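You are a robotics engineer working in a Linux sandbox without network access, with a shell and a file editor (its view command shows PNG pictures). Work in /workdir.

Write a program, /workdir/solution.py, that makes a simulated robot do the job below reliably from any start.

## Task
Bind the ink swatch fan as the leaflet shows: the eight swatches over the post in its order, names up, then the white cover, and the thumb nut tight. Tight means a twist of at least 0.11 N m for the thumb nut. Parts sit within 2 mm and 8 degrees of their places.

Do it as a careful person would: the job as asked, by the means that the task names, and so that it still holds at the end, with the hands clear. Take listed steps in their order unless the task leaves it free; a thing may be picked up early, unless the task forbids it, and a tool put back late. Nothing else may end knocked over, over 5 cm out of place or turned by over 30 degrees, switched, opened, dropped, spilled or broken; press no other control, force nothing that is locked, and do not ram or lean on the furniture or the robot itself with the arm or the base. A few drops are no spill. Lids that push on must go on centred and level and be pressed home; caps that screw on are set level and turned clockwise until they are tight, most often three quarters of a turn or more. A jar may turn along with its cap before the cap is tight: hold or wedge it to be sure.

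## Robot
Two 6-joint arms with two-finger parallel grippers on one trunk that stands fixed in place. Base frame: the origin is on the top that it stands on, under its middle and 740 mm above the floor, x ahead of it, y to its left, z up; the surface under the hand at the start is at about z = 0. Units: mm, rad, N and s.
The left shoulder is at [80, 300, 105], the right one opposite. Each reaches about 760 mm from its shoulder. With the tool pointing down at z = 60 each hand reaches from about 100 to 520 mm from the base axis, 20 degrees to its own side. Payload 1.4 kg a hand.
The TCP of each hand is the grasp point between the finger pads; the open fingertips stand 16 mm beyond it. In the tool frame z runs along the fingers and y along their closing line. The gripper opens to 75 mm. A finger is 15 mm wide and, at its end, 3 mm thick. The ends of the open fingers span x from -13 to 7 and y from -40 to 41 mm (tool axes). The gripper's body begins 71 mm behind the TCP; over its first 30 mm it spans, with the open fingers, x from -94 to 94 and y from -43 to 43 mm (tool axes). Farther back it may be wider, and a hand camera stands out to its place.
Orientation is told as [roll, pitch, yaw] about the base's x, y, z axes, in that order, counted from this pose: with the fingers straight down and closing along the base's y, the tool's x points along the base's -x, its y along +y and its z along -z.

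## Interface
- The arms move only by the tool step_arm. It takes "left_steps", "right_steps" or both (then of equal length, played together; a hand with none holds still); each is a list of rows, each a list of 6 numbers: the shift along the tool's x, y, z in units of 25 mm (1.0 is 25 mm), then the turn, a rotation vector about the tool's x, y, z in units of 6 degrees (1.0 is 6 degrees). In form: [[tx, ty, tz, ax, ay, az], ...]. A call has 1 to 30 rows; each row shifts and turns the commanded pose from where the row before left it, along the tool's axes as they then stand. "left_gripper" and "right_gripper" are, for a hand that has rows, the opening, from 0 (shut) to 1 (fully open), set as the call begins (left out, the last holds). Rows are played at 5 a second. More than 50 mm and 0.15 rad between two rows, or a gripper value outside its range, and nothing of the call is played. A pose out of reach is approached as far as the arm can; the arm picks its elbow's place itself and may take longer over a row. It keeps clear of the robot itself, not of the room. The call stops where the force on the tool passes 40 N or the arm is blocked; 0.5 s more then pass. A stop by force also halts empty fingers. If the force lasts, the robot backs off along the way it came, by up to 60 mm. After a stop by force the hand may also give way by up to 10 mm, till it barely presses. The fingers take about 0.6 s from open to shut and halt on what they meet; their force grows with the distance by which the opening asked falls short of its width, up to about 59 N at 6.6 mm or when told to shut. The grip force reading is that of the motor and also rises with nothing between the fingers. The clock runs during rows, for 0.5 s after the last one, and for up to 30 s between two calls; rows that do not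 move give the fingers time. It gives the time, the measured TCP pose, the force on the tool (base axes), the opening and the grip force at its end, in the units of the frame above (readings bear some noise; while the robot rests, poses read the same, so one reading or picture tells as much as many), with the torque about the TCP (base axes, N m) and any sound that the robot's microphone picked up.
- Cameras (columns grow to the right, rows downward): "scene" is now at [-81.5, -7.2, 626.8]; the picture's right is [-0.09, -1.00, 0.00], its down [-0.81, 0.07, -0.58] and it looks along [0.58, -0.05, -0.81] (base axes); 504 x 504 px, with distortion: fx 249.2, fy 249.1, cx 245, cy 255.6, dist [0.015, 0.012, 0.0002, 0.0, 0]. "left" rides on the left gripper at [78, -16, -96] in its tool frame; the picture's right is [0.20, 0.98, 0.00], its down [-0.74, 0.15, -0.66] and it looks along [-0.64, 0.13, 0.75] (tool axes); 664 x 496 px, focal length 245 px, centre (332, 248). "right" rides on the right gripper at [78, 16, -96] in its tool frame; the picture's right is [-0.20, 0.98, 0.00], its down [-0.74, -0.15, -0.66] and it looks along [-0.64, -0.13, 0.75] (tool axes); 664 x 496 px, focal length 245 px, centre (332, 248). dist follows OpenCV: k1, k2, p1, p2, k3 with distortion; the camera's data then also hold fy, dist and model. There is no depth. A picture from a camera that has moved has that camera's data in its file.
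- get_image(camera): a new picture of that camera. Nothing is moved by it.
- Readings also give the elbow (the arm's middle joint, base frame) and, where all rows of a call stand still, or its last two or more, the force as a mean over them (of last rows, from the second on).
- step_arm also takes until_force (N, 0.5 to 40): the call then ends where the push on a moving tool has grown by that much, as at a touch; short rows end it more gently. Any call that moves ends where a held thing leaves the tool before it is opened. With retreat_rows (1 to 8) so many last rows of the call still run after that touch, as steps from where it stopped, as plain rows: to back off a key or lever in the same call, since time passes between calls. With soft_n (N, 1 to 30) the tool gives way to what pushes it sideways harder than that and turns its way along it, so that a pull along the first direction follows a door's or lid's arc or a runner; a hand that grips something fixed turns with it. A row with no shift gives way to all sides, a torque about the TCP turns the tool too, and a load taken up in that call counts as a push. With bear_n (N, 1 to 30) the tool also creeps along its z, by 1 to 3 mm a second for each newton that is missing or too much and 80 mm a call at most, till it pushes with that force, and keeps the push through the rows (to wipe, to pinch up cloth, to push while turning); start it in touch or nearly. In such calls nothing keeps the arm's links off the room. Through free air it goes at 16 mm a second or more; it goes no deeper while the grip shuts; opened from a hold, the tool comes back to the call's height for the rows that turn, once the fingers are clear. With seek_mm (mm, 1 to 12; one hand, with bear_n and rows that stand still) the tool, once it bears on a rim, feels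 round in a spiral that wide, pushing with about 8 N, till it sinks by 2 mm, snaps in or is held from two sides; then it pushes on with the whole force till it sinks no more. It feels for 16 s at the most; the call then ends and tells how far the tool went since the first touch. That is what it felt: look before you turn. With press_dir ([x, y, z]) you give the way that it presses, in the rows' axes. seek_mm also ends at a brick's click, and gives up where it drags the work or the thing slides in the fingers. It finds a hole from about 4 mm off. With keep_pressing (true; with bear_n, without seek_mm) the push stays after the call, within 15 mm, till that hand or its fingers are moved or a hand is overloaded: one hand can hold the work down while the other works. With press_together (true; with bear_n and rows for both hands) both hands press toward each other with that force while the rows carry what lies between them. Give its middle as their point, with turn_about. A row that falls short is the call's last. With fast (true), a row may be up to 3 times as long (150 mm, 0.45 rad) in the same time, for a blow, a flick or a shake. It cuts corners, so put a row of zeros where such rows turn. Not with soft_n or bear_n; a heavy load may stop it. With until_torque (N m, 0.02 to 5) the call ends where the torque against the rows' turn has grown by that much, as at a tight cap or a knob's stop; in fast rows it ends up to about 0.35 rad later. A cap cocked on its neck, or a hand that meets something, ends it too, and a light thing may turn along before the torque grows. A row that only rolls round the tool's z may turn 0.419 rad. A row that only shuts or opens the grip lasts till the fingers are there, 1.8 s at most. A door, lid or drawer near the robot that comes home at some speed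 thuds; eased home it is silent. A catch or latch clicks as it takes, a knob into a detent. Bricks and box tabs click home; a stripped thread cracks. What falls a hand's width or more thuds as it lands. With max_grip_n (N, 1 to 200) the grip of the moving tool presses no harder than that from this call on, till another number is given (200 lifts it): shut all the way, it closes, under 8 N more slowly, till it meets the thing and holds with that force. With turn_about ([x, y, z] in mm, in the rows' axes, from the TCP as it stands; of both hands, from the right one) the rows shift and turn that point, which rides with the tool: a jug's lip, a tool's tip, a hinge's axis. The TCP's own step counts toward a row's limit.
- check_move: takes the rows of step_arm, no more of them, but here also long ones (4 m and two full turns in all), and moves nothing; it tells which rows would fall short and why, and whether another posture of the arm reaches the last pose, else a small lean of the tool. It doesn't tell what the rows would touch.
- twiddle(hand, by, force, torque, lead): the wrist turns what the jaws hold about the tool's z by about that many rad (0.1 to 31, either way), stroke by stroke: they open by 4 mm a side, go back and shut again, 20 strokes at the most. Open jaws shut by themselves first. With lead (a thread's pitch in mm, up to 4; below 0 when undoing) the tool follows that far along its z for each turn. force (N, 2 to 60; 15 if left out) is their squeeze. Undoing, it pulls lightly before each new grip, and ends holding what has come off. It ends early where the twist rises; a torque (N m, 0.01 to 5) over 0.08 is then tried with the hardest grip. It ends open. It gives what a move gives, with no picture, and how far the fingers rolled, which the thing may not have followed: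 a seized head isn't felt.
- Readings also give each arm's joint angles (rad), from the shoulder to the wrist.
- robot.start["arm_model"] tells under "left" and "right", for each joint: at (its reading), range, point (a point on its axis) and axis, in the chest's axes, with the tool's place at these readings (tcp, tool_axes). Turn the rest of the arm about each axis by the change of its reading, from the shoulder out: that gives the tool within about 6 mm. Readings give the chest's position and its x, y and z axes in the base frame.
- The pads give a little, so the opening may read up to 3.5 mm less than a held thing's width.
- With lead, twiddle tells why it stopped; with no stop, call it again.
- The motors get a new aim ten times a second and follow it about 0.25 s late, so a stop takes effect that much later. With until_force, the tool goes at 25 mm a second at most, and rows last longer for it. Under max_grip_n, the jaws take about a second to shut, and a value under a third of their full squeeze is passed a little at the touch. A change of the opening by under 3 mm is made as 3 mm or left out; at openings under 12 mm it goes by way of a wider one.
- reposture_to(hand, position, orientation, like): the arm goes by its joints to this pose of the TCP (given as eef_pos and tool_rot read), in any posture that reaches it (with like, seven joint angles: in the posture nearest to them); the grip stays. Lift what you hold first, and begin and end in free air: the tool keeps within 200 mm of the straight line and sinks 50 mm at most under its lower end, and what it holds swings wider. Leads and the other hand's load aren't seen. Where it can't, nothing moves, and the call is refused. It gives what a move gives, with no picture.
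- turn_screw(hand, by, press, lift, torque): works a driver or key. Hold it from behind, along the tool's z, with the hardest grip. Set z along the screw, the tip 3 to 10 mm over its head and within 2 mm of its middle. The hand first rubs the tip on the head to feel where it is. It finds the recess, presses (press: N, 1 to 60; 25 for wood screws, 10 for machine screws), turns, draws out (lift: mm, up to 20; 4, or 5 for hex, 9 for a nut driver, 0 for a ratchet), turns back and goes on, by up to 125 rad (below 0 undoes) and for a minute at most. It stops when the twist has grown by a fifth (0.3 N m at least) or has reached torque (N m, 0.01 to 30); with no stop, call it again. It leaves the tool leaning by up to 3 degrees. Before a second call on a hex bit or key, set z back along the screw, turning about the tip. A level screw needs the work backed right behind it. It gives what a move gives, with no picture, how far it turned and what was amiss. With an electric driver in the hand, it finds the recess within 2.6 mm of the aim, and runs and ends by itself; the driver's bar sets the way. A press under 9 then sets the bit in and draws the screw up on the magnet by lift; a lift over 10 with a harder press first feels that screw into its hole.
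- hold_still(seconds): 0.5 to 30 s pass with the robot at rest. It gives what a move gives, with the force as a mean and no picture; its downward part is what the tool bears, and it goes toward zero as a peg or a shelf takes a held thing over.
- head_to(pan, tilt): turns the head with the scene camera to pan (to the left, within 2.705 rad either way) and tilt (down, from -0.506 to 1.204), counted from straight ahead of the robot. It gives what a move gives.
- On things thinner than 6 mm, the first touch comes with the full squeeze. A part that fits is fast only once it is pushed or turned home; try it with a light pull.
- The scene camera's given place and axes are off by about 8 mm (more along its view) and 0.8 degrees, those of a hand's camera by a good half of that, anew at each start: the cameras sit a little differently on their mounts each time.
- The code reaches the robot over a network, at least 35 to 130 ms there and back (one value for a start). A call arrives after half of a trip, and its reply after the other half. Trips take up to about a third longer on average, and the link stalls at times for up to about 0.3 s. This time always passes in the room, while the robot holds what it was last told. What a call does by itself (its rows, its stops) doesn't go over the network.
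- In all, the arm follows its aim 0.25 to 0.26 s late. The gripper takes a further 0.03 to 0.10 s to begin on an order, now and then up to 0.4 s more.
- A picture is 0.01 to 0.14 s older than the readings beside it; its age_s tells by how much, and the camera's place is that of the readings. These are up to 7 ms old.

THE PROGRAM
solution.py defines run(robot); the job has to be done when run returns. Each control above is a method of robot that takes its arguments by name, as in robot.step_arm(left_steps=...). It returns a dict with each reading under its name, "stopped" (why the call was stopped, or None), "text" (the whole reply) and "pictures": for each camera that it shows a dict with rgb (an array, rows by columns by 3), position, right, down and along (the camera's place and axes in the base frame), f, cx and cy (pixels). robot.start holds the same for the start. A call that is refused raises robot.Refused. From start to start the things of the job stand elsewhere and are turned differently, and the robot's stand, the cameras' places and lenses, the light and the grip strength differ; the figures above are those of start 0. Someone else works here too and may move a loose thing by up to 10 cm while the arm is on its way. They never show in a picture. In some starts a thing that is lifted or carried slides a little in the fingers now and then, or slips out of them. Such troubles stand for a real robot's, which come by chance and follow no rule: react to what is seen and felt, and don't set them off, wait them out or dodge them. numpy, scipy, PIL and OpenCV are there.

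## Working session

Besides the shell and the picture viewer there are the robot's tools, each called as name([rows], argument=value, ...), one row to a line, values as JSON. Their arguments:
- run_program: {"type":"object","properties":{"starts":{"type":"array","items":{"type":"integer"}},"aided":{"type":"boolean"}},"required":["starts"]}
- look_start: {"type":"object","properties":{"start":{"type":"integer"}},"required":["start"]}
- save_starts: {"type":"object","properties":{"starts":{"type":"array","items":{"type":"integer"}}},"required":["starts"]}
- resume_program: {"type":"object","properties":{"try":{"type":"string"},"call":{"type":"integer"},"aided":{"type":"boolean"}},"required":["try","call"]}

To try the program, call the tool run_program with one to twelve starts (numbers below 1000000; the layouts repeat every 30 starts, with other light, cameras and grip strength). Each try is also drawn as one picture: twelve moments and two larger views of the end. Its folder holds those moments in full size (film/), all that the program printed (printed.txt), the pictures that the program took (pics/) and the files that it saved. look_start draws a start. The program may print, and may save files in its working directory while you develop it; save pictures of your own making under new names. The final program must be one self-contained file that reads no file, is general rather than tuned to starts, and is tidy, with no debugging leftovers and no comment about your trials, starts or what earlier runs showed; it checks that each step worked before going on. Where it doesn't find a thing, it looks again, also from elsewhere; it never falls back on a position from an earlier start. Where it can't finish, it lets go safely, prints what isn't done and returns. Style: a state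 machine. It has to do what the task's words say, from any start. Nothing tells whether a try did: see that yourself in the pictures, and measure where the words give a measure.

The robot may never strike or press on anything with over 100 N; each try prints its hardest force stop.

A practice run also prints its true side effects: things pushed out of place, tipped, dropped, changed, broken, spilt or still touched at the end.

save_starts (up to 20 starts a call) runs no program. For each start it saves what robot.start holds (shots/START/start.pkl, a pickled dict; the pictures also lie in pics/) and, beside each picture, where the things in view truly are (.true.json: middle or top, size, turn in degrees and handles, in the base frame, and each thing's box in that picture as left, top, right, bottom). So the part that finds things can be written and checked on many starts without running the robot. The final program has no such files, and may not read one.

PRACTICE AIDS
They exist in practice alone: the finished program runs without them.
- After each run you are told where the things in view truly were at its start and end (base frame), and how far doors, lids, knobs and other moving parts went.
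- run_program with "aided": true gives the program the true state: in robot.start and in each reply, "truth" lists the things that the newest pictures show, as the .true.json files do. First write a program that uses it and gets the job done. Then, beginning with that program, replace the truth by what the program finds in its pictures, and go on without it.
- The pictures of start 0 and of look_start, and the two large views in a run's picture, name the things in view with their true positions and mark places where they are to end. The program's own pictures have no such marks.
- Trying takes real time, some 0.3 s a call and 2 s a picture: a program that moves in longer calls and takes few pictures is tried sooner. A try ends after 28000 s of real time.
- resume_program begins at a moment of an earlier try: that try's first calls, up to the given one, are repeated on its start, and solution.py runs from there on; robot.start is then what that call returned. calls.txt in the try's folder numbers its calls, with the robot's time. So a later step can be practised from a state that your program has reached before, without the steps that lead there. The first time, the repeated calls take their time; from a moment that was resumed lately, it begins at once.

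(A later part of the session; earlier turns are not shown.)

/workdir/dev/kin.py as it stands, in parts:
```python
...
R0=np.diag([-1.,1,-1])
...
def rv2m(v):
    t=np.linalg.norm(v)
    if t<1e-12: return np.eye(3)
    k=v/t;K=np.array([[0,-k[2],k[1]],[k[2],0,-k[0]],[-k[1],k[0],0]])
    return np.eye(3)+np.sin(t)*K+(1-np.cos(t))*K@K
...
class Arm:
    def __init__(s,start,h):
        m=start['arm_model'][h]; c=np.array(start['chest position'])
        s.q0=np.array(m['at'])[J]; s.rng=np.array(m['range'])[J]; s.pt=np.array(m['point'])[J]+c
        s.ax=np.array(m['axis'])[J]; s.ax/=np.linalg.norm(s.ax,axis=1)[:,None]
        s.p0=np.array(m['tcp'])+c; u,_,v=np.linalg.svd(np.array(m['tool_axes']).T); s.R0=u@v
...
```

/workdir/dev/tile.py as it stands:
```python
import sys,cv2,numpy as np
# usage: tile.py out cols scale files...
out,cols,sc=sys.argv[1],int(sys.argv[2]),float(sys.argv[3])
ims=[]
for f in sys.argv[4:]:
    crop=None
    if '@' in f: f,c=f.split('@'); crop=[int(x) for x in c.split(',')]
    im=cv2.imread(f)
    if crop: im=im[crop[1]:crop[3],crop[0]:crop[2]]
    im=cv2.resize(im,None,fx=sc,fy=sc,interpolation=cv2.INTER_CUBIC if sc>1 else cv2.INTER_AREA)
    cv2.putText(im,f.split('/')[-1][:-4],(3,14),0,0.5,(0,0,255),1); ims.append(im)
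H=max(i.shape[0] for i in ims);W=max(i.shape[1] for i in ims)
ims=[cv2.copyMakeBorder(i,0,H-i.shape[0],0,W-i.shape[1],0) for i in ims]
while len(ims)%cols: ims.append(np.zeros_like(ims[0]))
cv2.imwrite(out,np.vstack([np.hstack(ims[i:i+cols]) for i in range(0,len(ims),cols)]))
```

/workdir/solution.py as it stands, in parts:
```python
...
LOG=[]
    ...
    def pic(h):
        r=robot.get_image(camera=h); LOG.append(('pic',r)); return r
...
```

View /workdir/view/t.png

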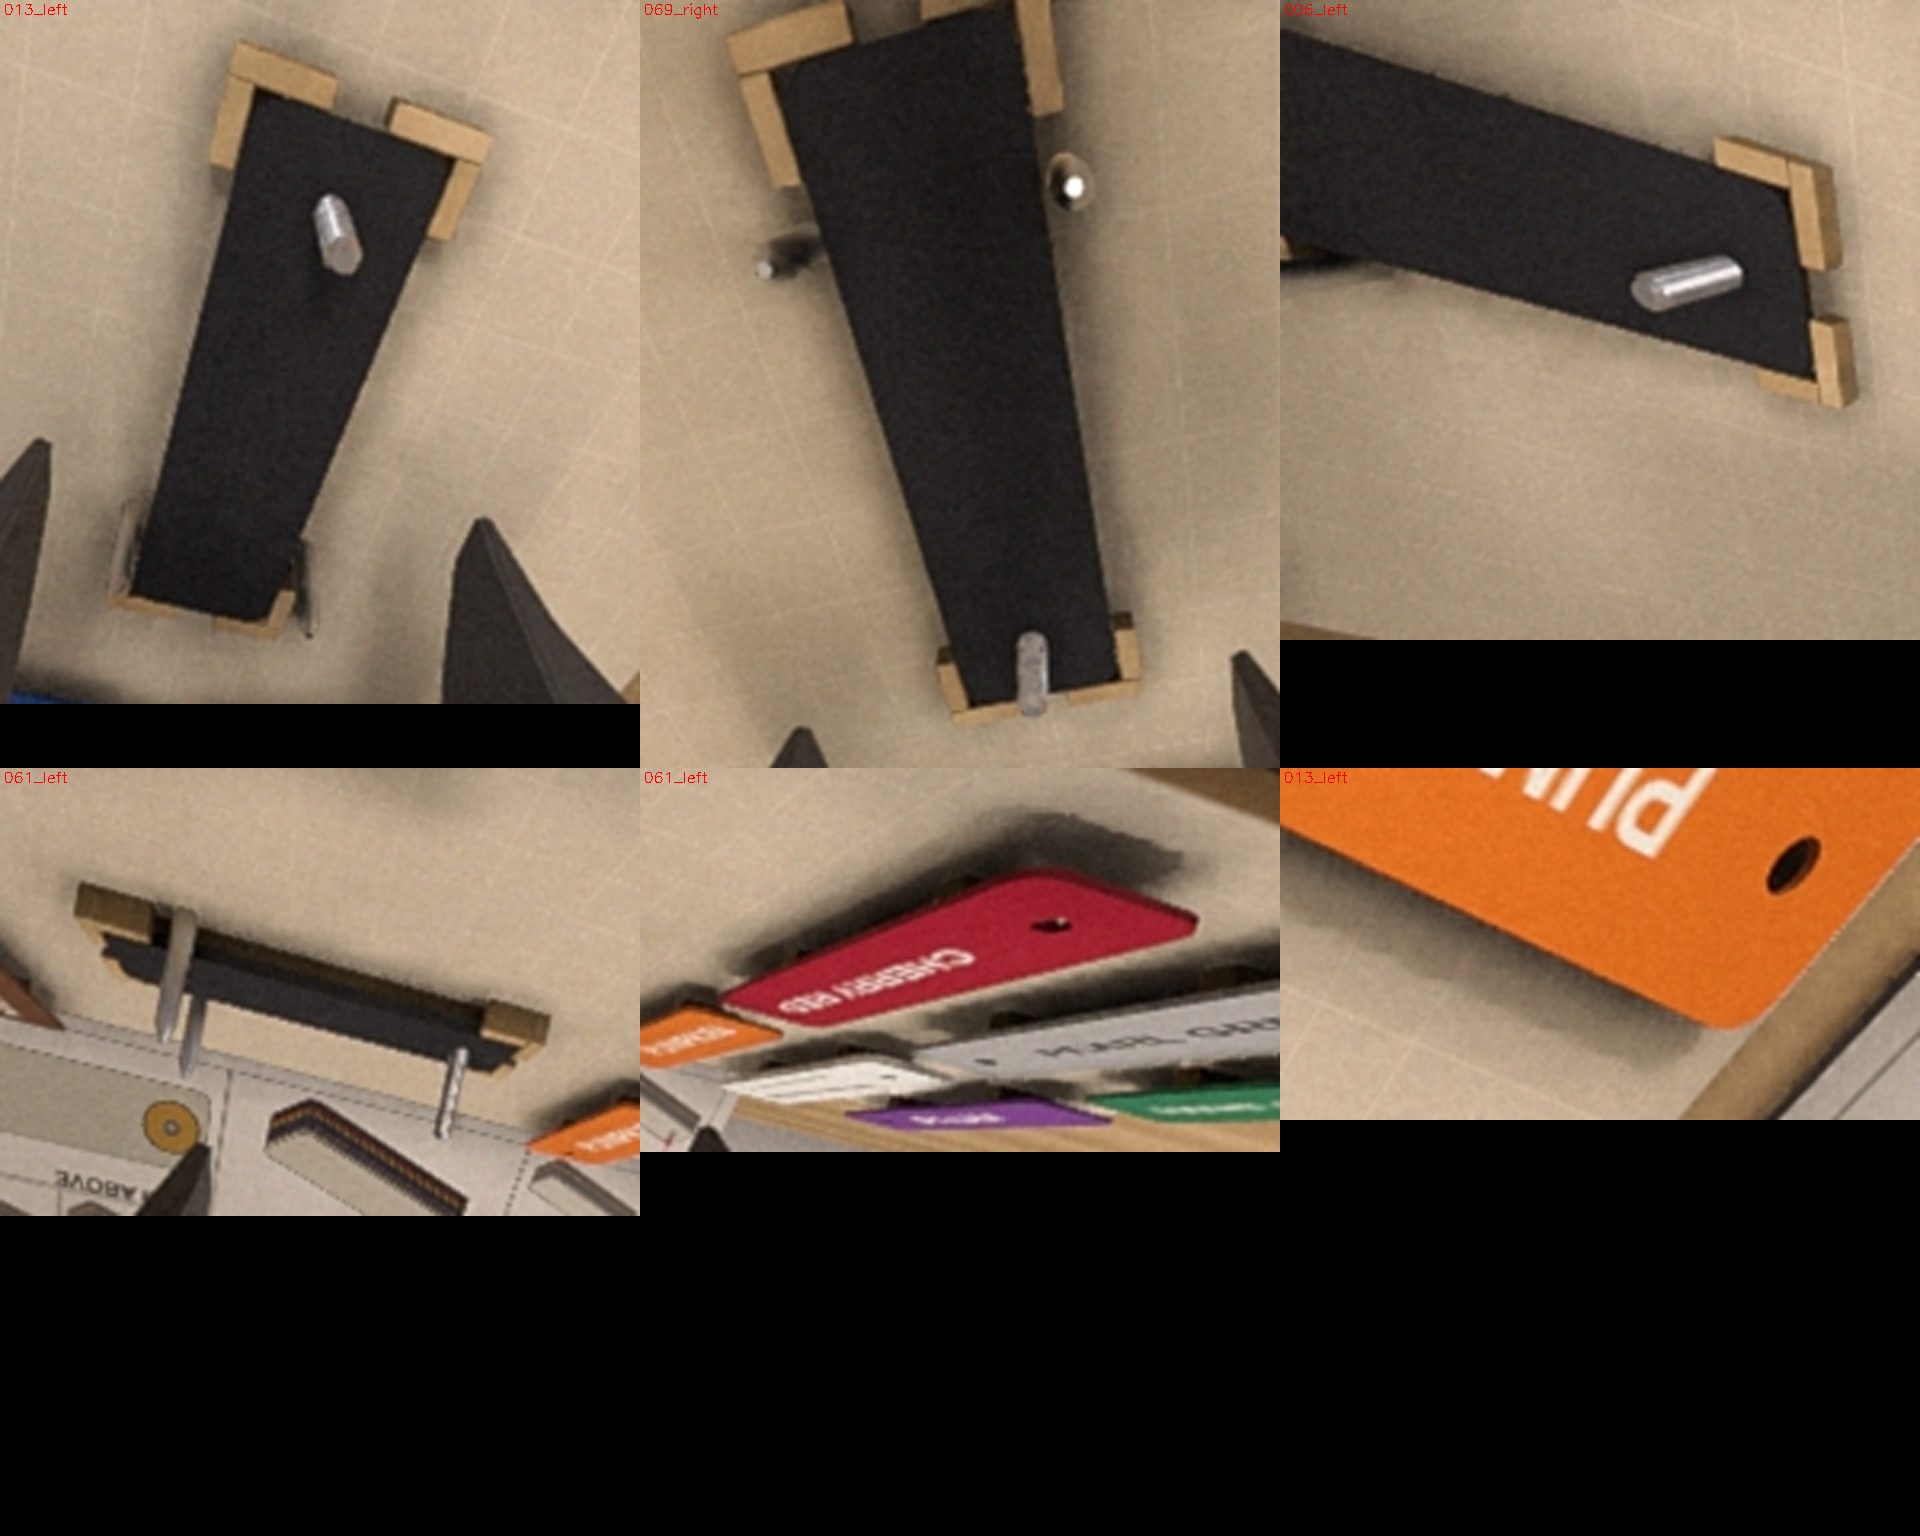

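```bash
cd /workdir; cat > dev/vis.py <<'E'
import numpy as np, cv2, json, pickle
from kin import rv2m, Rot, R0, rot
class Cam:
    def __init__(s,pic):
        u,_,v=np.linalg.svd(np.c_[pic['right'],pic['down'],pic['along']]); s.R=u@v; s.p=np.array(pic['position'],float)
        s.f=np.array([pic['f'],pic.get('fy',pic['f'])]); s.c=np.array([pic['cx'],pic['cy']])-0.5; s.dist=pic.get('dist'); s.rgb=pic['rgb']; s.im=s.rgb.astype(np.float32)
    def moved(s,d):
        import copy; c=copy.copy(s); c.p=s.p+d[:3]; c.R=rv2m(d[3:6])@s.R; return c
    def proj(s,X):
        Y=(X-s.p)@s.R; x=Y[...,:2]/np.maximum(Y[...,2:],1e-3)
        if s.dist is not None:
            k1,k2,p1,p2,k3=s.dist; r=(x**2).sum(-1,keepdims=True); a,b=x[...,:1],x[...,1:]
            x=x*(1+k1*r+k2*r*r+k3*r**3)+np.concatenate([2*p1*a*b+p2*(r+2*a*a),p1*(r+2*b*b)+2*p2*a*b],-1)
        return x*s.f+s.c
    def back(s,u,z):
        d=np.c_[(np.atleast_2d(u)-s.c)/s.f,np.ones(len(np.atleast_2d(u)))]@s.R.T
        return s.p+d*((z-s.p[2])/d[:,2])[:,None]
    def samp(s,u,im=None):
        im=s.im if im is None else im
        sh=u.shape[:-1]; u=u.astype(np.float32); u=u.reshape(-1,sh[-1],2)
        return cv2.remap(im,u[...,0],u[...,1],cv2.INTER_LINEAR,borderValue=0).reshape(*sh,-1)
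    def top(s,x0,x1,y0,y1,z,res):
        xs=np.arange(x1,x0,-res); ys=np.arange(y1,y0,-res); X,Y=np.meshgrid(xs,ys,indexing='ij')
        return s.samp(s.proj(np.stack([X,Y,np.full_like(X,z)],-1)))
def outline(L=120,W=38,r=6,step=3):
    P=[];N=[]
    for k,(a,b) in enumerate([(L/2,W/2),(W/2,L/2),(L/2,W/2),(W/2,L/2)]):
        c,s_=np.cos(k*np.pi/2),np.sin(k*np.pi/2); Rm=np.array([[c,-s_],[s_,c]])
        for t in np.linspace(-b+r,b-r,int(2*(b-r)/step)+1): P.append(Rm@[a,t]); N.append(Rm@[1,0])
    return np.array(P),np.array(N)
def place(P,x,y,yaw,z):
    a=np.radians(yaw); Rm=np.array([[np.cos(a),-np.sin(a)],[np.sin(a),np.cos(a)]])
    return np.c_[P@Rm.T+[x,y],np.full(len(P),z)]
def edges(cam,X,N,R):
    u=cam.proj(X); T=np.cross([0,0,1.],N); t=cam.proj(X+0.3*T)-u; t/=np.linalg.norm(t,axis=1)[:,None]+1e-9
    n=np.c_[t[:,1],-t[:,0]]; n*=np.sign(((cam.proj(X+0.3*N)-u)*n).sum(1))[:,None]
    s=np.arange(-R-1,R+1.01,0.5)
    pr=sum(cam.samp(u[:,None]+s[None,:,None]*n[:,None]+k*t[:,None]) for k in(-1,0,1))/3
    g=np.linalg.norm(pr[:,3:]-pr[:,:-3],axis=2); sc=(s[3:]+s[:-3])/2
    i=np.clip((g*np.exp(-0.5*(sc/(R))**2)).argmax(1),1,len(sc)-2); k=np.arange(len(u))
    a,b,c=g[k,i-1],g[k,i],g[k,i+1]; off=sc[i]+0.5*np.clip(0.5*(a-c)/np.minimum(a-2*b+c,-1e-6),-1,1)
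    H,W=cam.rgb.shape[:2]; ok=(u[:,0]>R+2)&(u[:,0]<W-R-3)&(u[:,1]>R+2)&(u[:,1]<H-R-3)&(b>10)&((X-cam.p)@cam.R[:,2]>20)
    return u+off[:,None]*n,n,ok
def fitcam(cam,X,N,mask=None,Rs=(8,6,4,3,2,2,2)):
    for R in Rs:
        m,n,ok=edges(cam,X,N,R)
        if mask is not None: ok&=cam.samp(m[None],mask)[0,:,0]<0.1
        for it in range(4):
            r=((cam.proj(X)-m)*n).sum(1)[ok]
            Jm=np.stack([(((cam.moved(np.eye(6)[i]*h).proj(X)-m)*n).sum(1)[ok]-r)/h for i,h in enumerate([.01]*3+[1e-4]*3)],1)
            w=1/(1+(r/(R/5))**2)
            cam=cam.moved(-np.linalg.solve(Jm.T@(Jm*w[:,None])+np.diag([.01]*3+[100]*3),Jm.T@(w*r)))
    return cam,np.median(abs(r)),ok.sum()
def coarse(cam,X,N,rng=8):
    g=cv2.GaussianBlur(cam.im,(0,0),2.0); gx=cv2.Sobel(g,cv2.CV_32F,1,0); gy=cv2.Sobel(g,cv2.CV_32F,0,1)
    G=np.sqrt(np.sqrt((gx**2+gy**2).sum(2))).astype(np.float32); best=(-1,None)
    for st,rg in((1,rng),(0.3,1)):
        gr=np.radians(np.arange(-rg,rg+.01,st)); base=cam
        for a in gr:
            for b in gr:
                for c in gr[::2] if st==1 else gr:
                    k=base.moved(np.r_[0,0,0,base.R@[a,b,c]]); v=k.samp(k.proj(X[None,::2]),G).sum()
                    if v>best[0]: best=(v,k)
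        cam=best[1]
    return cam
def truthmodel(things):
    X=[];N=[];P,Nn=outline()
    for t in things:
        if 'swatch' in t['name'] or 'cover' in t['name']:
            if t['tilt']>2: continue
            z=t['foot_top_z'][1] if 'back' not in t['name'] else 19
            X.append(place(P,*t['centre'][:2],t['yaw'],z)); N.append(place(Nn,0,0,t['yaw'],0))
    return np.vstack(X),np.vstack(N)
E
cat > dev/m1.py <<'E'
import sys; sys.path.insert(0,'dev')
from vis import *
L=pickle.load(open('runs/003_start2/log.pkl','rb'))
things=json.load(open('shots/2/pics/000_scene.true.json'))['things']
X,N=truthmodel(things); tops=[];cams=[]
for tag,r in L:
    if tag=='pic':
        h=list(r['pictures'])[0]; c0=Cam(r['pictures'][h])
        c,e,n=fitcam(coarse(c0,X,N),X,N); cams.append(c)
        print(h,c0.p,'dp',np.round(c.p-c0.p,1),'dr',np.round(np.degrees(Rot.from_matrix(c.R@c0.R.T).as_rotvec()),2),round(e,2),n)
pickle.dump(cams,open('dev/cams.pkl','wb'))
print(r['truth'][0] if isinstance(r['truth'],list) else r['truth'].keys())
out=[]
for k in(0,3,4,8):
    t=cams[k].top(320-35,320+35,10-75,10+75,19,1/6)
    for x in range(-30,31,10): cv2.line(t,(0,(35-x)*6),(8,(35-x)*6),(255,0,0))
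    for y in range(-70,71,10): cv2.line(t,((75-y)*6,0),((75-y)*6,8),(255,0,0))
    out.append(t)
t=cams[4].top(388+60-45,388+60+25,135-75,135+75,21,1/6); out.append(t)
t=cams[6].top(388-70,388,-115-75,-115+75,21,1/6); out.append(t)
cv2.imwrite('view/t.png',np.vstack([np.hstack(out[i:i+2]) for i in(0,2,4)])[...,::-1])
E
python3 dev/m1.py
```

```text
left [255.5 185.5 224.7] dp [ 1.7 -8.7  3.3] dr [ 0.64 -0.58  4.57] 0.17 499
left [251.3  26.6 227.9] dp [ 2.  -8.2  1.6] dr [ 0.64 -0.8   4.6 ] 0.15 748
left [253.4  23.8 186.3] dp [ 2.1 -7.5  1.7] dr [ 0.7  -0.71  4.62] 0.13 636
left [304.3  89.3 178.8] dp [-10.1  -0.1   2.5] dr [ 0.31 -0.6   4.71] 0.18 339
left [302.3 107.2 220.4] dp [-11.3  -1.4   2.3] dr [ 0.15 -0.62  4.37] 0.16 390
left [75.7 21.8 90.1] dp [ 0.2 -7.6  3.7] dr [-3.91 -1.54  2.08] 0.62 812
right [251.8 -84.2 229.2] dp [-0.8 -0.8  3.6] dr [-0.11  0.83 -0.12] 0.15 446
right [303.4 -80.5 182.4] dp [-8.3 -2.5 -1.5] dr [-0.67 -0.73 -3.05] 0.49 440
right [303.3 -29.4 182.7] dp [-0.2 -6.3 -0. ] dr [-0.84  0.94 -0.24] 0.16 459
scene [-85.8   4.7 622. ] dp [-5.4  4.3  5. ] dr [-0.2  -0.56 -0.2 ] 0.16 742
{'name': 'red swatch', 'centre': [252.0, 135.0, 20.0], 'size': [120.0, 38.0, 2.0], 'yaw': 0.0, 'tilt': 0, 'foot_top_z': [19.0, 21.0]}[ WARN:0@2.561] global loadsave.cpp:1063 imwrite_ Unsupported depth image for selected encoder is fallbacked to CV_8U.
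```

View /workdir/view/t.png

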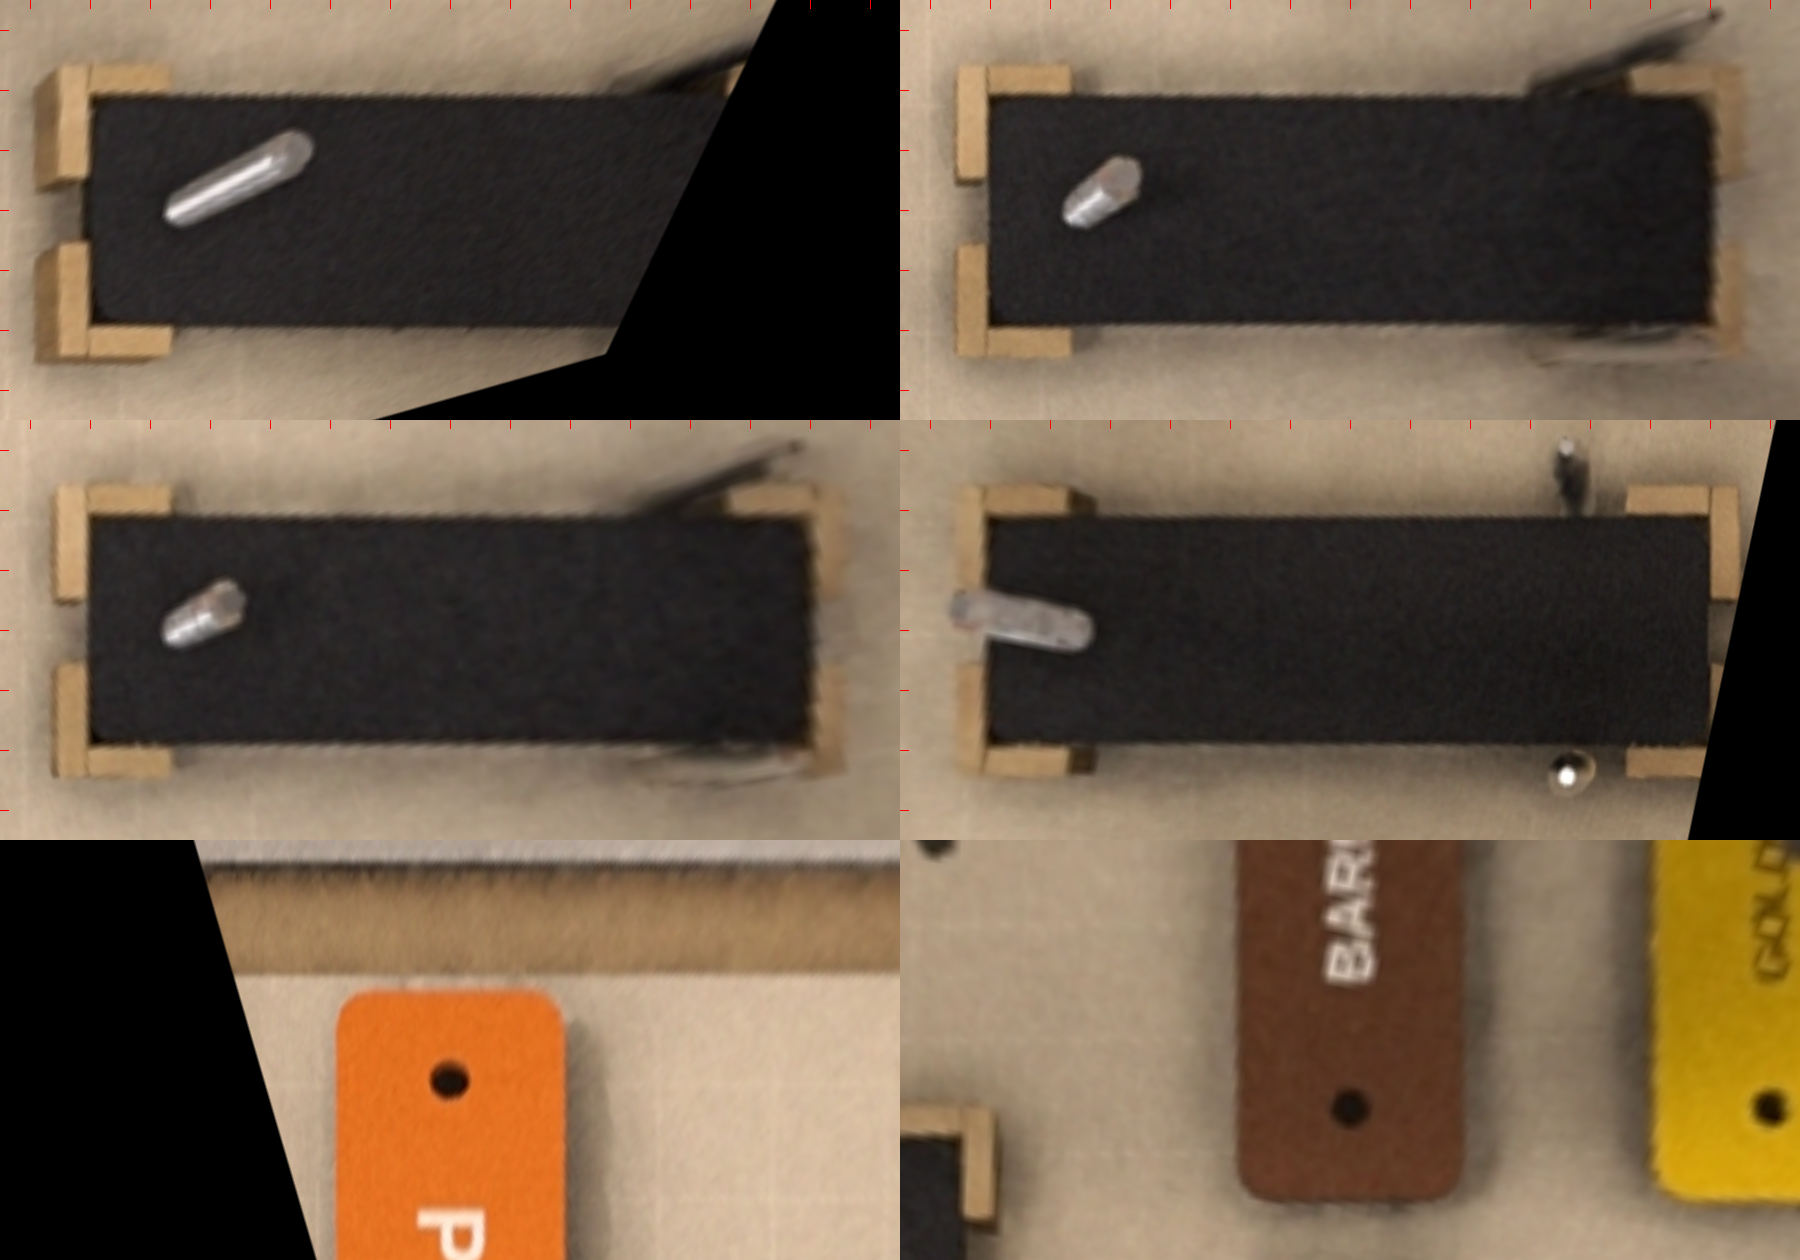

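```bash
cd /workdir; cat > dev/exp_head.py <<'E'
import numpy as np, pickle, time
from scipy.spatial.transform import Rotation as Rot
R0=np.diag([-1.,1,-1])
def rot(rpy): return Rot.from_euler('xyz',rpy).as_matrix()@R0
class X:
    def __init__(s,robot):
        s.robot=robot; s.last=robot.start; s.LOG=[]; s.cmd={h:s.pose(h) for h in('left','right')}
        s.T={t['name']:t for t in robot.start['truth']} if 'truth' in robot.start else {}
    def pose(s,h): r=s.last; return np.array(r[h+'_eef_pos']),rot(r[h+'_tool_rot'])
    def move(s,h,p,rpy,n=None,quiet=True,**kw):
        p0,Ra=s.cmd[h]; Rb=rot(np.radians(rpy)); p=np.array(p,float)
        rv=Rot.from_matrix(Ra.T@Rb).as_rotvec()
        n=n or int(max(1,np.ceil(np.linalg.norm(p-p0)/25),np.ceil(np.linalg.norm(rv)/0.12)))
        rows=[];R=Ra
        for i in range(n):
            rows.append(list(R.T@(p-p0)/n/25)+list(np.degrees(rv/n)/6)); R=R@Rot.from_rotvec(rv/n).as_matrix()
        r=s.robot.step_arm(**{h+'_steps':rows},**kw); s.cmd[h]=(p,Rb); s.last=r
        s.LOG.append(('move',h,r,s.cmd[h]))
        if r['stopped'] or not quiet: print(h,p,rpy,r[h+'_eef_pos'],r[h+'_ft_force'],r[h+'_width'],r[h+'_grasp_force'],r['stopped'])
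        return r
    def pic(s,h):
        r=s.robot.get_image(camera=h); s.LOG.append(('pic',h,r,s.last)); return r
    def save(s): pickle.dump((s.robot.start,s.LOG),open('log.pkl','wb'))
E
cat dev/exp_head.py - > solution.py <<'E'
def run(robot):
    x=X(robot); bx,by,_=x.T['fan back cover']['centre']
    h='left'
    for p,r in [((330,by+200,110),(0,0,0)),((250,by+200,110),(0,0,0)),((bx,by+195,80),(0,-10,-30)),((bx,by+195,80),(0,0,40)),((bx-20,by+125,80),(0,0,0)),((bx-20,by+125,80),(0,0,-90)),((bx,by+60,90),(0,-15,-90)),((bx,by+20,80),(0,-15,-90))]:
        x.move(h,p,r); x.pic(h)
    p=np.array((bx,by+20,80.))
    for d in [(3,0,0),(3,0,0),(3,0,0),(-3,0,0),(-3,0,0),(-3,0,0),(0,3,0),(0,3,0),(0,3,0),(0,-3,0),(0,-3,0),(0,-3,0),(0,0,4),(0,0,4),(0,0,-4),(0,0,-4)]:
        p=p+d; x.move(h,p,(0,-15,-90)); x.pic(h)
    for r in [(0,-15,-87),(0,-15,-84),(0,-15,-87),(0,-15,-90),(3,-15,-90),(0,-15,-90),(0,-12,-90),(0,-15,-90)]:
        x.move(h,p,r); x.pic(h)
    x.move(h,(bx,by+45,90),(0,0,-40)); x.pic(h)
    x.move(h,(250,280,130),(0,0,0))
    h='right'
    n=x.T['thumb nut']['centre']
    for p,r in [((330,by-160,110),(0,0,0)),((bx-30,by-125,80),(0,0,0)),((bx-30,by-125,80),(0,-15,60)),((bx-30,by-125,80),(0,0,-40)),((n[0],n[1],80),(0,0,0)),((n[0]+10,n[1],45),(0,0,0)),((n[0]-10,n[1],45),(0,-35,0))]:
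        x.move(h,p,r); x.pic(h)
    x.move(h,(250,-200,130),(0,0,0))
    x.move(h,(220,-60,130),(0,-60,90))
    x.move('left',(220,40,130),(0,0,0)); x.pic(h); x.pic('left')
    x.move('left',(220,40,130),(0,0,0),n=4,left_gripper=0.5); x.pic('left')
    x.move('left',(220,40,130),(0,0,0),n=4,left_gripper=0.0); x.pic('left'); x.pic(h)
    x.save()
E
```

```text
(no output)
```

run_program(starts=[0,15,18], aided=true)

```text
start 0: the program ran to its end; ended at 72 s after 91 calls; force stops 0; side effects: none; picture: runs/004_start0/film.png
truly, at the start (base frame, mm): red swatch middle [252.0, 35.0, 20.0], turned 0.0 degrees; orange swatch middle [388.0, 35.0, 20.0], turned -180.0 degrees; yellow swatch middle [388.0, -285.0, 20.0], turned 0.0 degrees; green swatch middle [252.0, 175.0, 20.0], turned 0.0 degrees; blue swatch middle [252.0, -215.0, 20.0], turned -180.0 degrees; purple swatch middle [388.0, 175.0, 20.0], turned -180.0 degrees; brown swatch middle [388.0, -215.0, 20.0], turned 0.0 degrees; grey swatch middle [252.0, 105.0, 20.0], turned -180.0 degrees; fan front cover middle [388.0, 105.0, 21.0], turned 0.0 degrees; thumb nut middle [389.0, -337.0, 17.0], turned 173.0 degrees; fan back cover middle [320.0, -90.0, 32.0], turned -90.0 degrees; beige project board middle [320.0, -90.0, 23.0], turned -90.0 degrees; green t-shirt middle [521.0, 598.0, 34.0], its own corners (two of the hem, then the upper outer ends) [[489.0, 587.0, 13.0], [515.0, 580.0, 5.0], [579.0, 512.0, 5.0], [494.0, 698.0, 6.0]], the middle of its top edge [565.0, 615.0, 6.0], 21% lying open; shirt basket middle [520.0, 600.0, 43.0], turned -90.0 degrees; leaflet middle [578.0, -1.0, 133.0], turned -91.0 degrees; folded red t-shirt middle [95.0, 605.0, 31.0],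 turned -89.0 degrees
truly, at the end (base frame, mm): red swatch middle [252.0, 35.0, 20.0], turned 0.0 degrees; orange swatch middle [388.0, 35.0, 20.0], turned -180.0 degrees; yellow swatch middle [386.0, -284.0, 20.0], turned 0.0 degrees; green swatch middle [252.0, 175.0, 20.0], turned 0.0 degrees; blue swatch middle [252.0, -215.0, 20.0], turned -180.0 degrees; purple swatch middle [388.0, 175.0, 20.0], turned -180.0 degrees; brown swatch middle [388.0, -215.0, 20.0], turned 0.0 degrees; grey swatch middle [252.0, 105.0, 20.0], turned -180.0 degrees; fan front cover middle [388.0, 105.0, 21.0], turned 0.0 degrees; thumb nut middle [389.0, -337.0, 17.0], turned 173.0 degrees; fan back cover middle [320.0, -90.0, 32.0], turned -90.0 degrees; beige project board middle [320.0, -90.0, 23.0], turned -90.0 degrees; leaflet middle [578.0, -1.0, 133.0], turned -91.0 degrees

start 15: the program ran to its end; ended at 72 s after 91 calls; force stops 0; side effects: none; picture: runs/004_start15/film.png
truly, at the start (base frame, mm): red swatch middle [252.0, 185.0, 20.0], turned 0.0 degrees; orange swatch middle [388.0, 185.0, 20.0], turned 180.0 degrees; yellow swatch middle [388.0, -135.0, 20.0], turned 0.0 degrees; green swatch middle [252.0, 325.0, 20.0], turned 0.0 degrees; blue swatch middle [252.0, -65.0, 20.0], turned 180.0 degrees; purple swatch middle [388.0, 325.0, 20.0], turned 180.0 degrees; brown swatch middle [388.0, -65.0, 20.0], turned 0.0 degrees; grey swatch middle [252.0, 255.0, 20.0], turned 180.0 degrees; fan front cover middle [388.0, 255.0, 21.0], turned 0.0 degrees; thumb nut middle [468.0, -182.0, 11.0], turned -52.0 degrees; fan back cover middle [320.0, 60.0, 32.0], turned -90.0 degrees; beige project board middle [320.0, 60.0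, 23.0], turned -90.0 degrees; leaflet middle [580.0, 60.0, 133.0], turned -90.0 degrees
truly, at the end (base frame, mm): red swatch middle [252.0, 185.0, 20.0], turned 0.0 degrees; orange swatch middle [388.0, 185.0, 20.0], turned 180.0 degrees; yellow swatch middle [388.0, -135.0, 20.0], turned 0.0 degrees; green swatch middle [252.0, 325.0, 20.0], turned 0.0 degrees; blue swatch middle [252.0, -65.0, 20.0], turned 180.0 degrees; purple swatch middle [388.0, 325.0, 20.0], turned 180.0 degrees; brown swatch middle [388.0, -65.0, 20.0], turned 0.0 degrees; grey swatch middle [252.0, 255.0, 20.0], turned 180.0 degrees; fan front cover middle [388.0, 255.0, 21.0], turned 0.0 degrees; thumb nut middle [468.0, -182.0, 11.0], turned -52.0 degrees; fan back cover middle [320.0, 60.0, 32.0], turned -90.0 degrees; beige project board middle [320.0, 60.0, 23.0], turned -90.0 degrees; leaflet middle [591.0, 61.0, 133.0], turned -87.0 degrees

start 18: the program ran to its end; ended at 71 s after 91 calls; force stops 0; side effects: none; picture: runs/004_start18/film.png
truly, at the start (base frame, mm): red swatch middle [302.0, 85.0, 20.0], turned 0.0 degrees; orange swatch middle [438.0, 85.0, 20.0], turned -180.0 degrees; yellow swatch middle [438.0, -235.0, 20.0], turned 0.0 degrees; green swatch middle [302.0, 225.0, 20.0], turned 0.0 degrees; blue swatch middle [302.0, -165.0, 20.0], turned -180.0 degrees; purple swatch middle [438.0, 225.0, 20.0], turned -180.0 degrees; brown swatch middle [438.0, -165.0, 20.0], turned 0.0 degrees; grey swatch middle [302.0, 155.0, 20.0], turned -180.0 degrees; fan front cover middle [438.0, 155.0, 21.0], turned 0.0 degrees; thumb nut middle [493.0, -286.0, 17.0], turned 135.0 degrees; fan back cover middle [370.0, -40.0, 32.0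], turned -90.0 degrees; beige project board middle [370.0, -40.0, 23.0], turned -90.0 degrees; leaflet middle [625.0, -55.0, 133.0], turned -89.0 degrees; green t-shirt middle [571.0, 648.0, 34.0], its own corners (two of the hem, then the upper outer ends) [[539.0, 637.0, 13.0], [565.0, 630.0, 5.0], [629.0, 562.0, 5.0], [544.0, 748.0, 6.0]], the middle of its top edge [615.0, 665.0, 6.0], 21% lying open; shirt basket middle [570.0, 650.0, 43.0], turned -90.0 degrees; folded red t-shirt middle [145.0, 655.0, 31.0], turned -89.0 degrees
truly, at the end (base frame, mm): red swatch middle [302.0, 85.0, 20.0], turned 0.0 degrees; orange swatch middle [438.0, 85.0, 20.0], turned 180.0 degrees; yellow swatch middle [437.0, -235.0, 20.0], turned 0.0 degrees; green swatch middle [302.0, 225.0, 20.0], turned 0.0 degrees; blue swatch middle [302.0, -165.0, 20.0], turned 180.0 degrees; purple swatch middle [438.0, 225.0, 20.0], turned 180.0 degrees; brown swatch middle [438.0, -165.0, 20.0], turned 0.0 degrees; grey swatch middle [302.0, 155.0, 20.0], turned 180.0 degrees; fan front cover middle [438.0, 155.0, 21.0], turned 0.0 degrees; fan back cover middle [370.0, -40.0, 32.0], turned -90.0 degrees; beige project board middle [370.0, -40.0, 23.0], turned -90.0 degrees; leaflet middle [625.0, -55.0, 133.0], turned -89.0 degrees
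```

```bash
cd /workdir; ls runs; cat runs/*_start{0,15,18}/printed.txt
```

```text
003_start2
004_start0
004_start15
004_start18
```

```bash
cd /workdir; cat > dev/dump.py <<'E'
import sys,pickle,cv2,os
d=sys.argv[1]; st,L=pickle.load(open(d+'/log.pkl','rb')); os.makedirs(d+'/p',exist_ok=True); k=0
for e in L:
    if e[0]=='pic': cv2.imwrite(f'{d}/p/{k}.png',e[2]['pictures'][e[1]]['rgb'][...,::-1]); k+=1
print(k)
E
for s in 0 15 18; do python3 dev/dump.py runs/004_start$s; done; A=runs/004_start0/p; B=runs/004_start15/p; C=runs/004_start18/p; python3 dev/tile.py view/t.png 3 1 $A/{38,39,40,42,43,44}.png $B/{37,38}.png $C/7.png
```

```text
45
45
45
```

View /workdir/view/t.png

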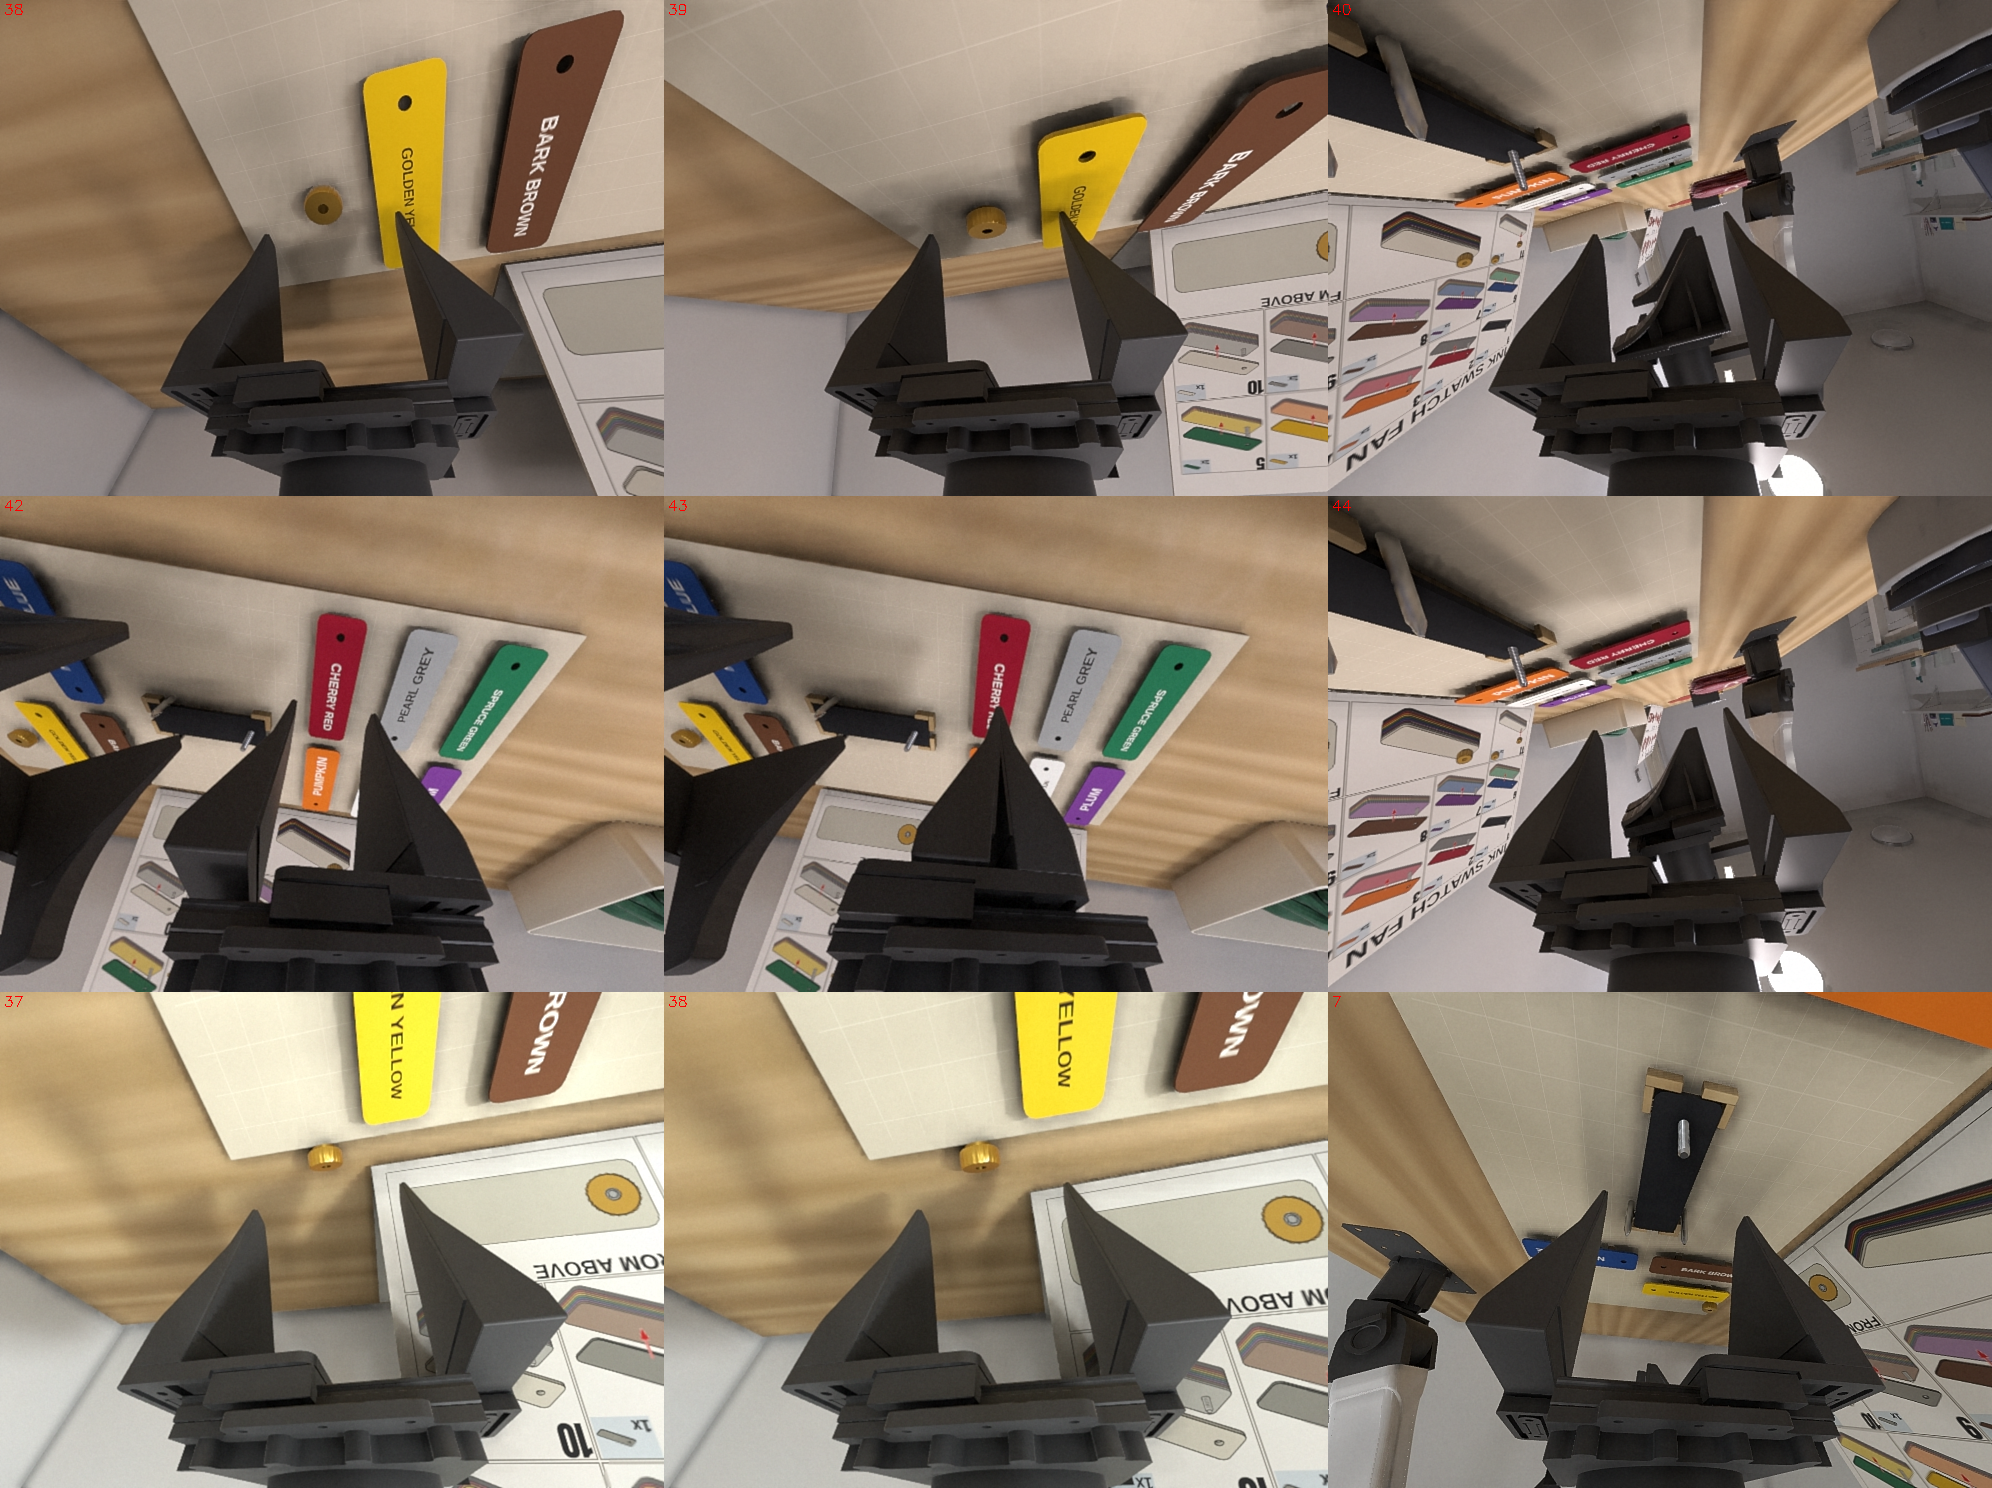

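```bash
cd /workdir; A=runs/004_start0/p; B=runs/004_start15/p; python3 dev/tile.py view/t.png 4 4.5 $A/40.png@300,210,400,320 $A/39.png@272,170,372,280 $A/38.png@272,150,372,260 $B/38.png@265,115,365,225
cat > dev/m2.py <<'E'
import sys; sys.path.insert(0,'dev')
from vis import *
from kin import Arm,J
out={}
for s in (0,15,18):
    st,L=pickle.load(open(f'runs/004_start{s}/log.pkl','rb'))
    X,N=truthmodel(st['truth']); k=-1; D={}; res=[]
    for e in L:
        if e[0]!='pic': continue
        k+=1;h=e[1]
        if k>=39: continue
        c0=Cam(e[2]['pictures'][h]); rd=e[3]
        mask=np.zeros(c0.rgb.shape[:2],np.float32); mask[300:]=1
        best=None
        cands=[]
        if h in D:
            c=c0.moved(np.zeros(6)); c.R=c0.R@D[h][0]; c.p=c0.p+c0.R@D[h][1]; cands.append(c)
        for tr in range(2):
            if tr==1 or not cands: cands=[coarse(c0,X,N)]
            f=fitcam(cands[0],X,N,mask)
            if best is None or f[1]<best[1]: best=f
            if best[1]<0.25: break
        c,er,n=best
        if er<0.25: D[h]=(c0.R.T@c.R,c0.R.T@(c.p-c0.p))
        res.append((h,rd,c0.p,c0.R,c.p,c.R,er,n))
        if s==0 or k in(0,7,33,37): print(s,k,h,'dp',np.round(c.p-c0.p,1),'dr',np.round(np.degrees(Rot.from_matrix(c.R@c0.R.T).as_rotvec()),2),round(er,2),n)
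    out[s]=(st,res)
    print({h:(st['pictures'][h]['f']) for h in('left','right')})
pickle.dump(out,open('dev/fix.pkl','wb'))
E
python3 dev/m2.py
```

```text
0 0 left dp [ 1.5  1.8 -6.9] dr [-2.79 -1.66 -1.02] 0.18 475
0 1 left dp [ 0.4  0.3 -6.6] dr [-2.84 -1.29 -1.05] 0.19 545
0 2 left dp [ 1.9 -3.9 -6.8] dr [-2.63 -1.64 -1.53] 0.21 680
0 3 left dp [10.   5.3 -2.4] dr [-2.72 -1.88 -1.38] 0.14 348
0 4 left dp [-1.4  3.6 -3.7] dr [-4.   -1.61 -1.06] 0.4 497
0 5 left dp [-8.2 -9.3  4.6] dr [-0.41 -0.81 -0.79] 0.41 274
0 6 left dp [-2.7  1.9 -7.8] dr [-3.93 -0.95 -1.61] 0.35 364
0 7 left dp [ -2.8 -12.   -9.2] dr [-3.08 -0.96 -1.37] 0.15 293
0 8 left dp [ -4.  -12.6  -8.9] dr [-3.13 -1.04 -1.5 ] 0.15 292
0 9 left dp [ -4.  -13.4  -9.4] dr [-3.1  -0.98 -1.56] 0.16 293
0 10 left dp [ -3.9 -12.8  -9.6] dr [-3.11 -0.97 -1.59] 0.18 297
0 11 left dp [ -3.4 -12.6  -9.6] dr [-3.08 -0.95 -1.52] 0.16 296
0 12 left dp [ -2.4 -12.1  -9.5] dr [-3.01 -0.88 -1.33] 0.16 290
0 13 left dp [ -2.5 -12.2 -10. ] dr [-3.03 -0.93 -1.28] 0.17 262
0 14 left dp [ -3.  -12.2 -10.1] dr [-3.05 -0.96 -1.32] 0.16 251
0 15 left dp [ -3.3 -12.6 -10.1] dr [-3.05 -0.91 -1.44] 0.17 250
0 16 left dp [ -4.  -13.2 -10.1] dr [-3.05 -0.96 -1.53] 0.16 245
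0 17 left dp [ -3.6 -12.5 -10.1] dr [-3.07 -0.95 -1.49] 0.15 245
0 18 left dp [ -3.  -12.3  -9.5] dr [-3.04 -0.98 -1.38] 0.15 285
0 19 left dp [ -2.5 -12.1  -9.3] dr [-3.12 -0.97 -1.33] 0.17 294
0 20 left dp [ -2.4 -12.   -9.3] dr [-3.07 -0.98 -1.32] 0.15 297
0 21 left dp [ -2.4 -11.9  -9.2] dr [-3.06 -0.94 -1.35] 0.15 299
0 22 left dp [ -2.3 -12.   -9. ] dr [-3.05 -0.94 -1.36] 0.15 301
0 23 left dp [ -2.6 -12.3  -9.3] dr [-3.08 -0.97 -1.35] 0.15 295
0 24 left dp [ -1.8 -12.   -9.5] dr [-3.06 -0.92 -1.44] 0.15 310
0 25 left dp [ -1.  -11.7 -10. ] dr [-3.14 -0.85 -1.39] 0.13 318
0 26 left dp [ -1.8 -11.7  -9.8] dr [-3.06 -0.89 -1.26] 0.14 313
0 27 left dp [ -2.6 -12.1  -9.2] dr [-3.03 -0.96 -1.23] 0.17 294
0 28 left dp [ -2.4 -12.  -10.1] dr [-2.85 -0.76 -1.41] 0.15 270
0 29 left dp [ -4.  -12.9  -9.6] dr [-3.11 -1.   -1.57] 0.15 289
0 30 left dp [ -3.1 -11.8 -10.6] dr [-3.15 -0.88 -1.29] 0.16 257
0 31 left dp [ -4.3 -13.3 -10.3] dr [-3.02 -0.91 -1.55] 0.15 238
0 32 left dp [  6.5  -5.6 -10.9] dr [-2.92 -0.63 -1.42] 0.12 280
0 33 right dp [ 4.7  1.9 13.2] dr [-1.77  5.93 -0.91] 0.19 320
0 34 right dp [ 4.2 -0.1 12.2] dr [-2.87  5.52 -0.9 ] 0.14 279
0 35 right dp [-0.3 -6.7  7.8] dr [-4.64  5.27 -1.66] 0.6 367
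0 36 right dp [7.8 5.2 5.5] dr [-2.14  5.89 -0.55] 0.24 258
0 37 right dp [ 4.6  7.3 14.9] dr [ 0.09  6.11 -0.73] 0.11 194
0 38 right dp [ 3.8  6.7 15.1] dr [ 0.1   6.12 -0.84] 0.08 178
{'left': 244.6, 'right': 244.6}
15 0 left dp [ 1.4 -3.6  5.3] dr [1.22 1.52 1.76] 0.15 470
15 7 left dp [-2.2  4.   5.8] dr [2.83 0.57 1.84] 0.13 244
15 33 right dp [ 3.6 -0.9 -5.5] dr [-0.34 -2.3   2.29] 0.21 332
15 37 right dp [ 3.5  0.4 -4.4] dr [-0.63 -2.24  2.37] 0.13 74
{'left': 244.6, 'right': 244.6}
18 0 left dp [ 4.7 -6.3 -0.3] dr [-0.1   0.61 -0.51] 0.15 551
18 7 left dp [-5.7 -0.7 -3.6] dr [ 0.08  0.32 -0.55] 0.13 283
18 33 right dp [-11.2   8.1 -11.2] dr [ 2.   -5.3  -3.29] 0.22 373
18 37 right dp [-26.8  11.6  -7.3] dr [ 0.04 -7.23 -3.25] 0.18 108
{'left': 244.6, 'right': 244.6}
```

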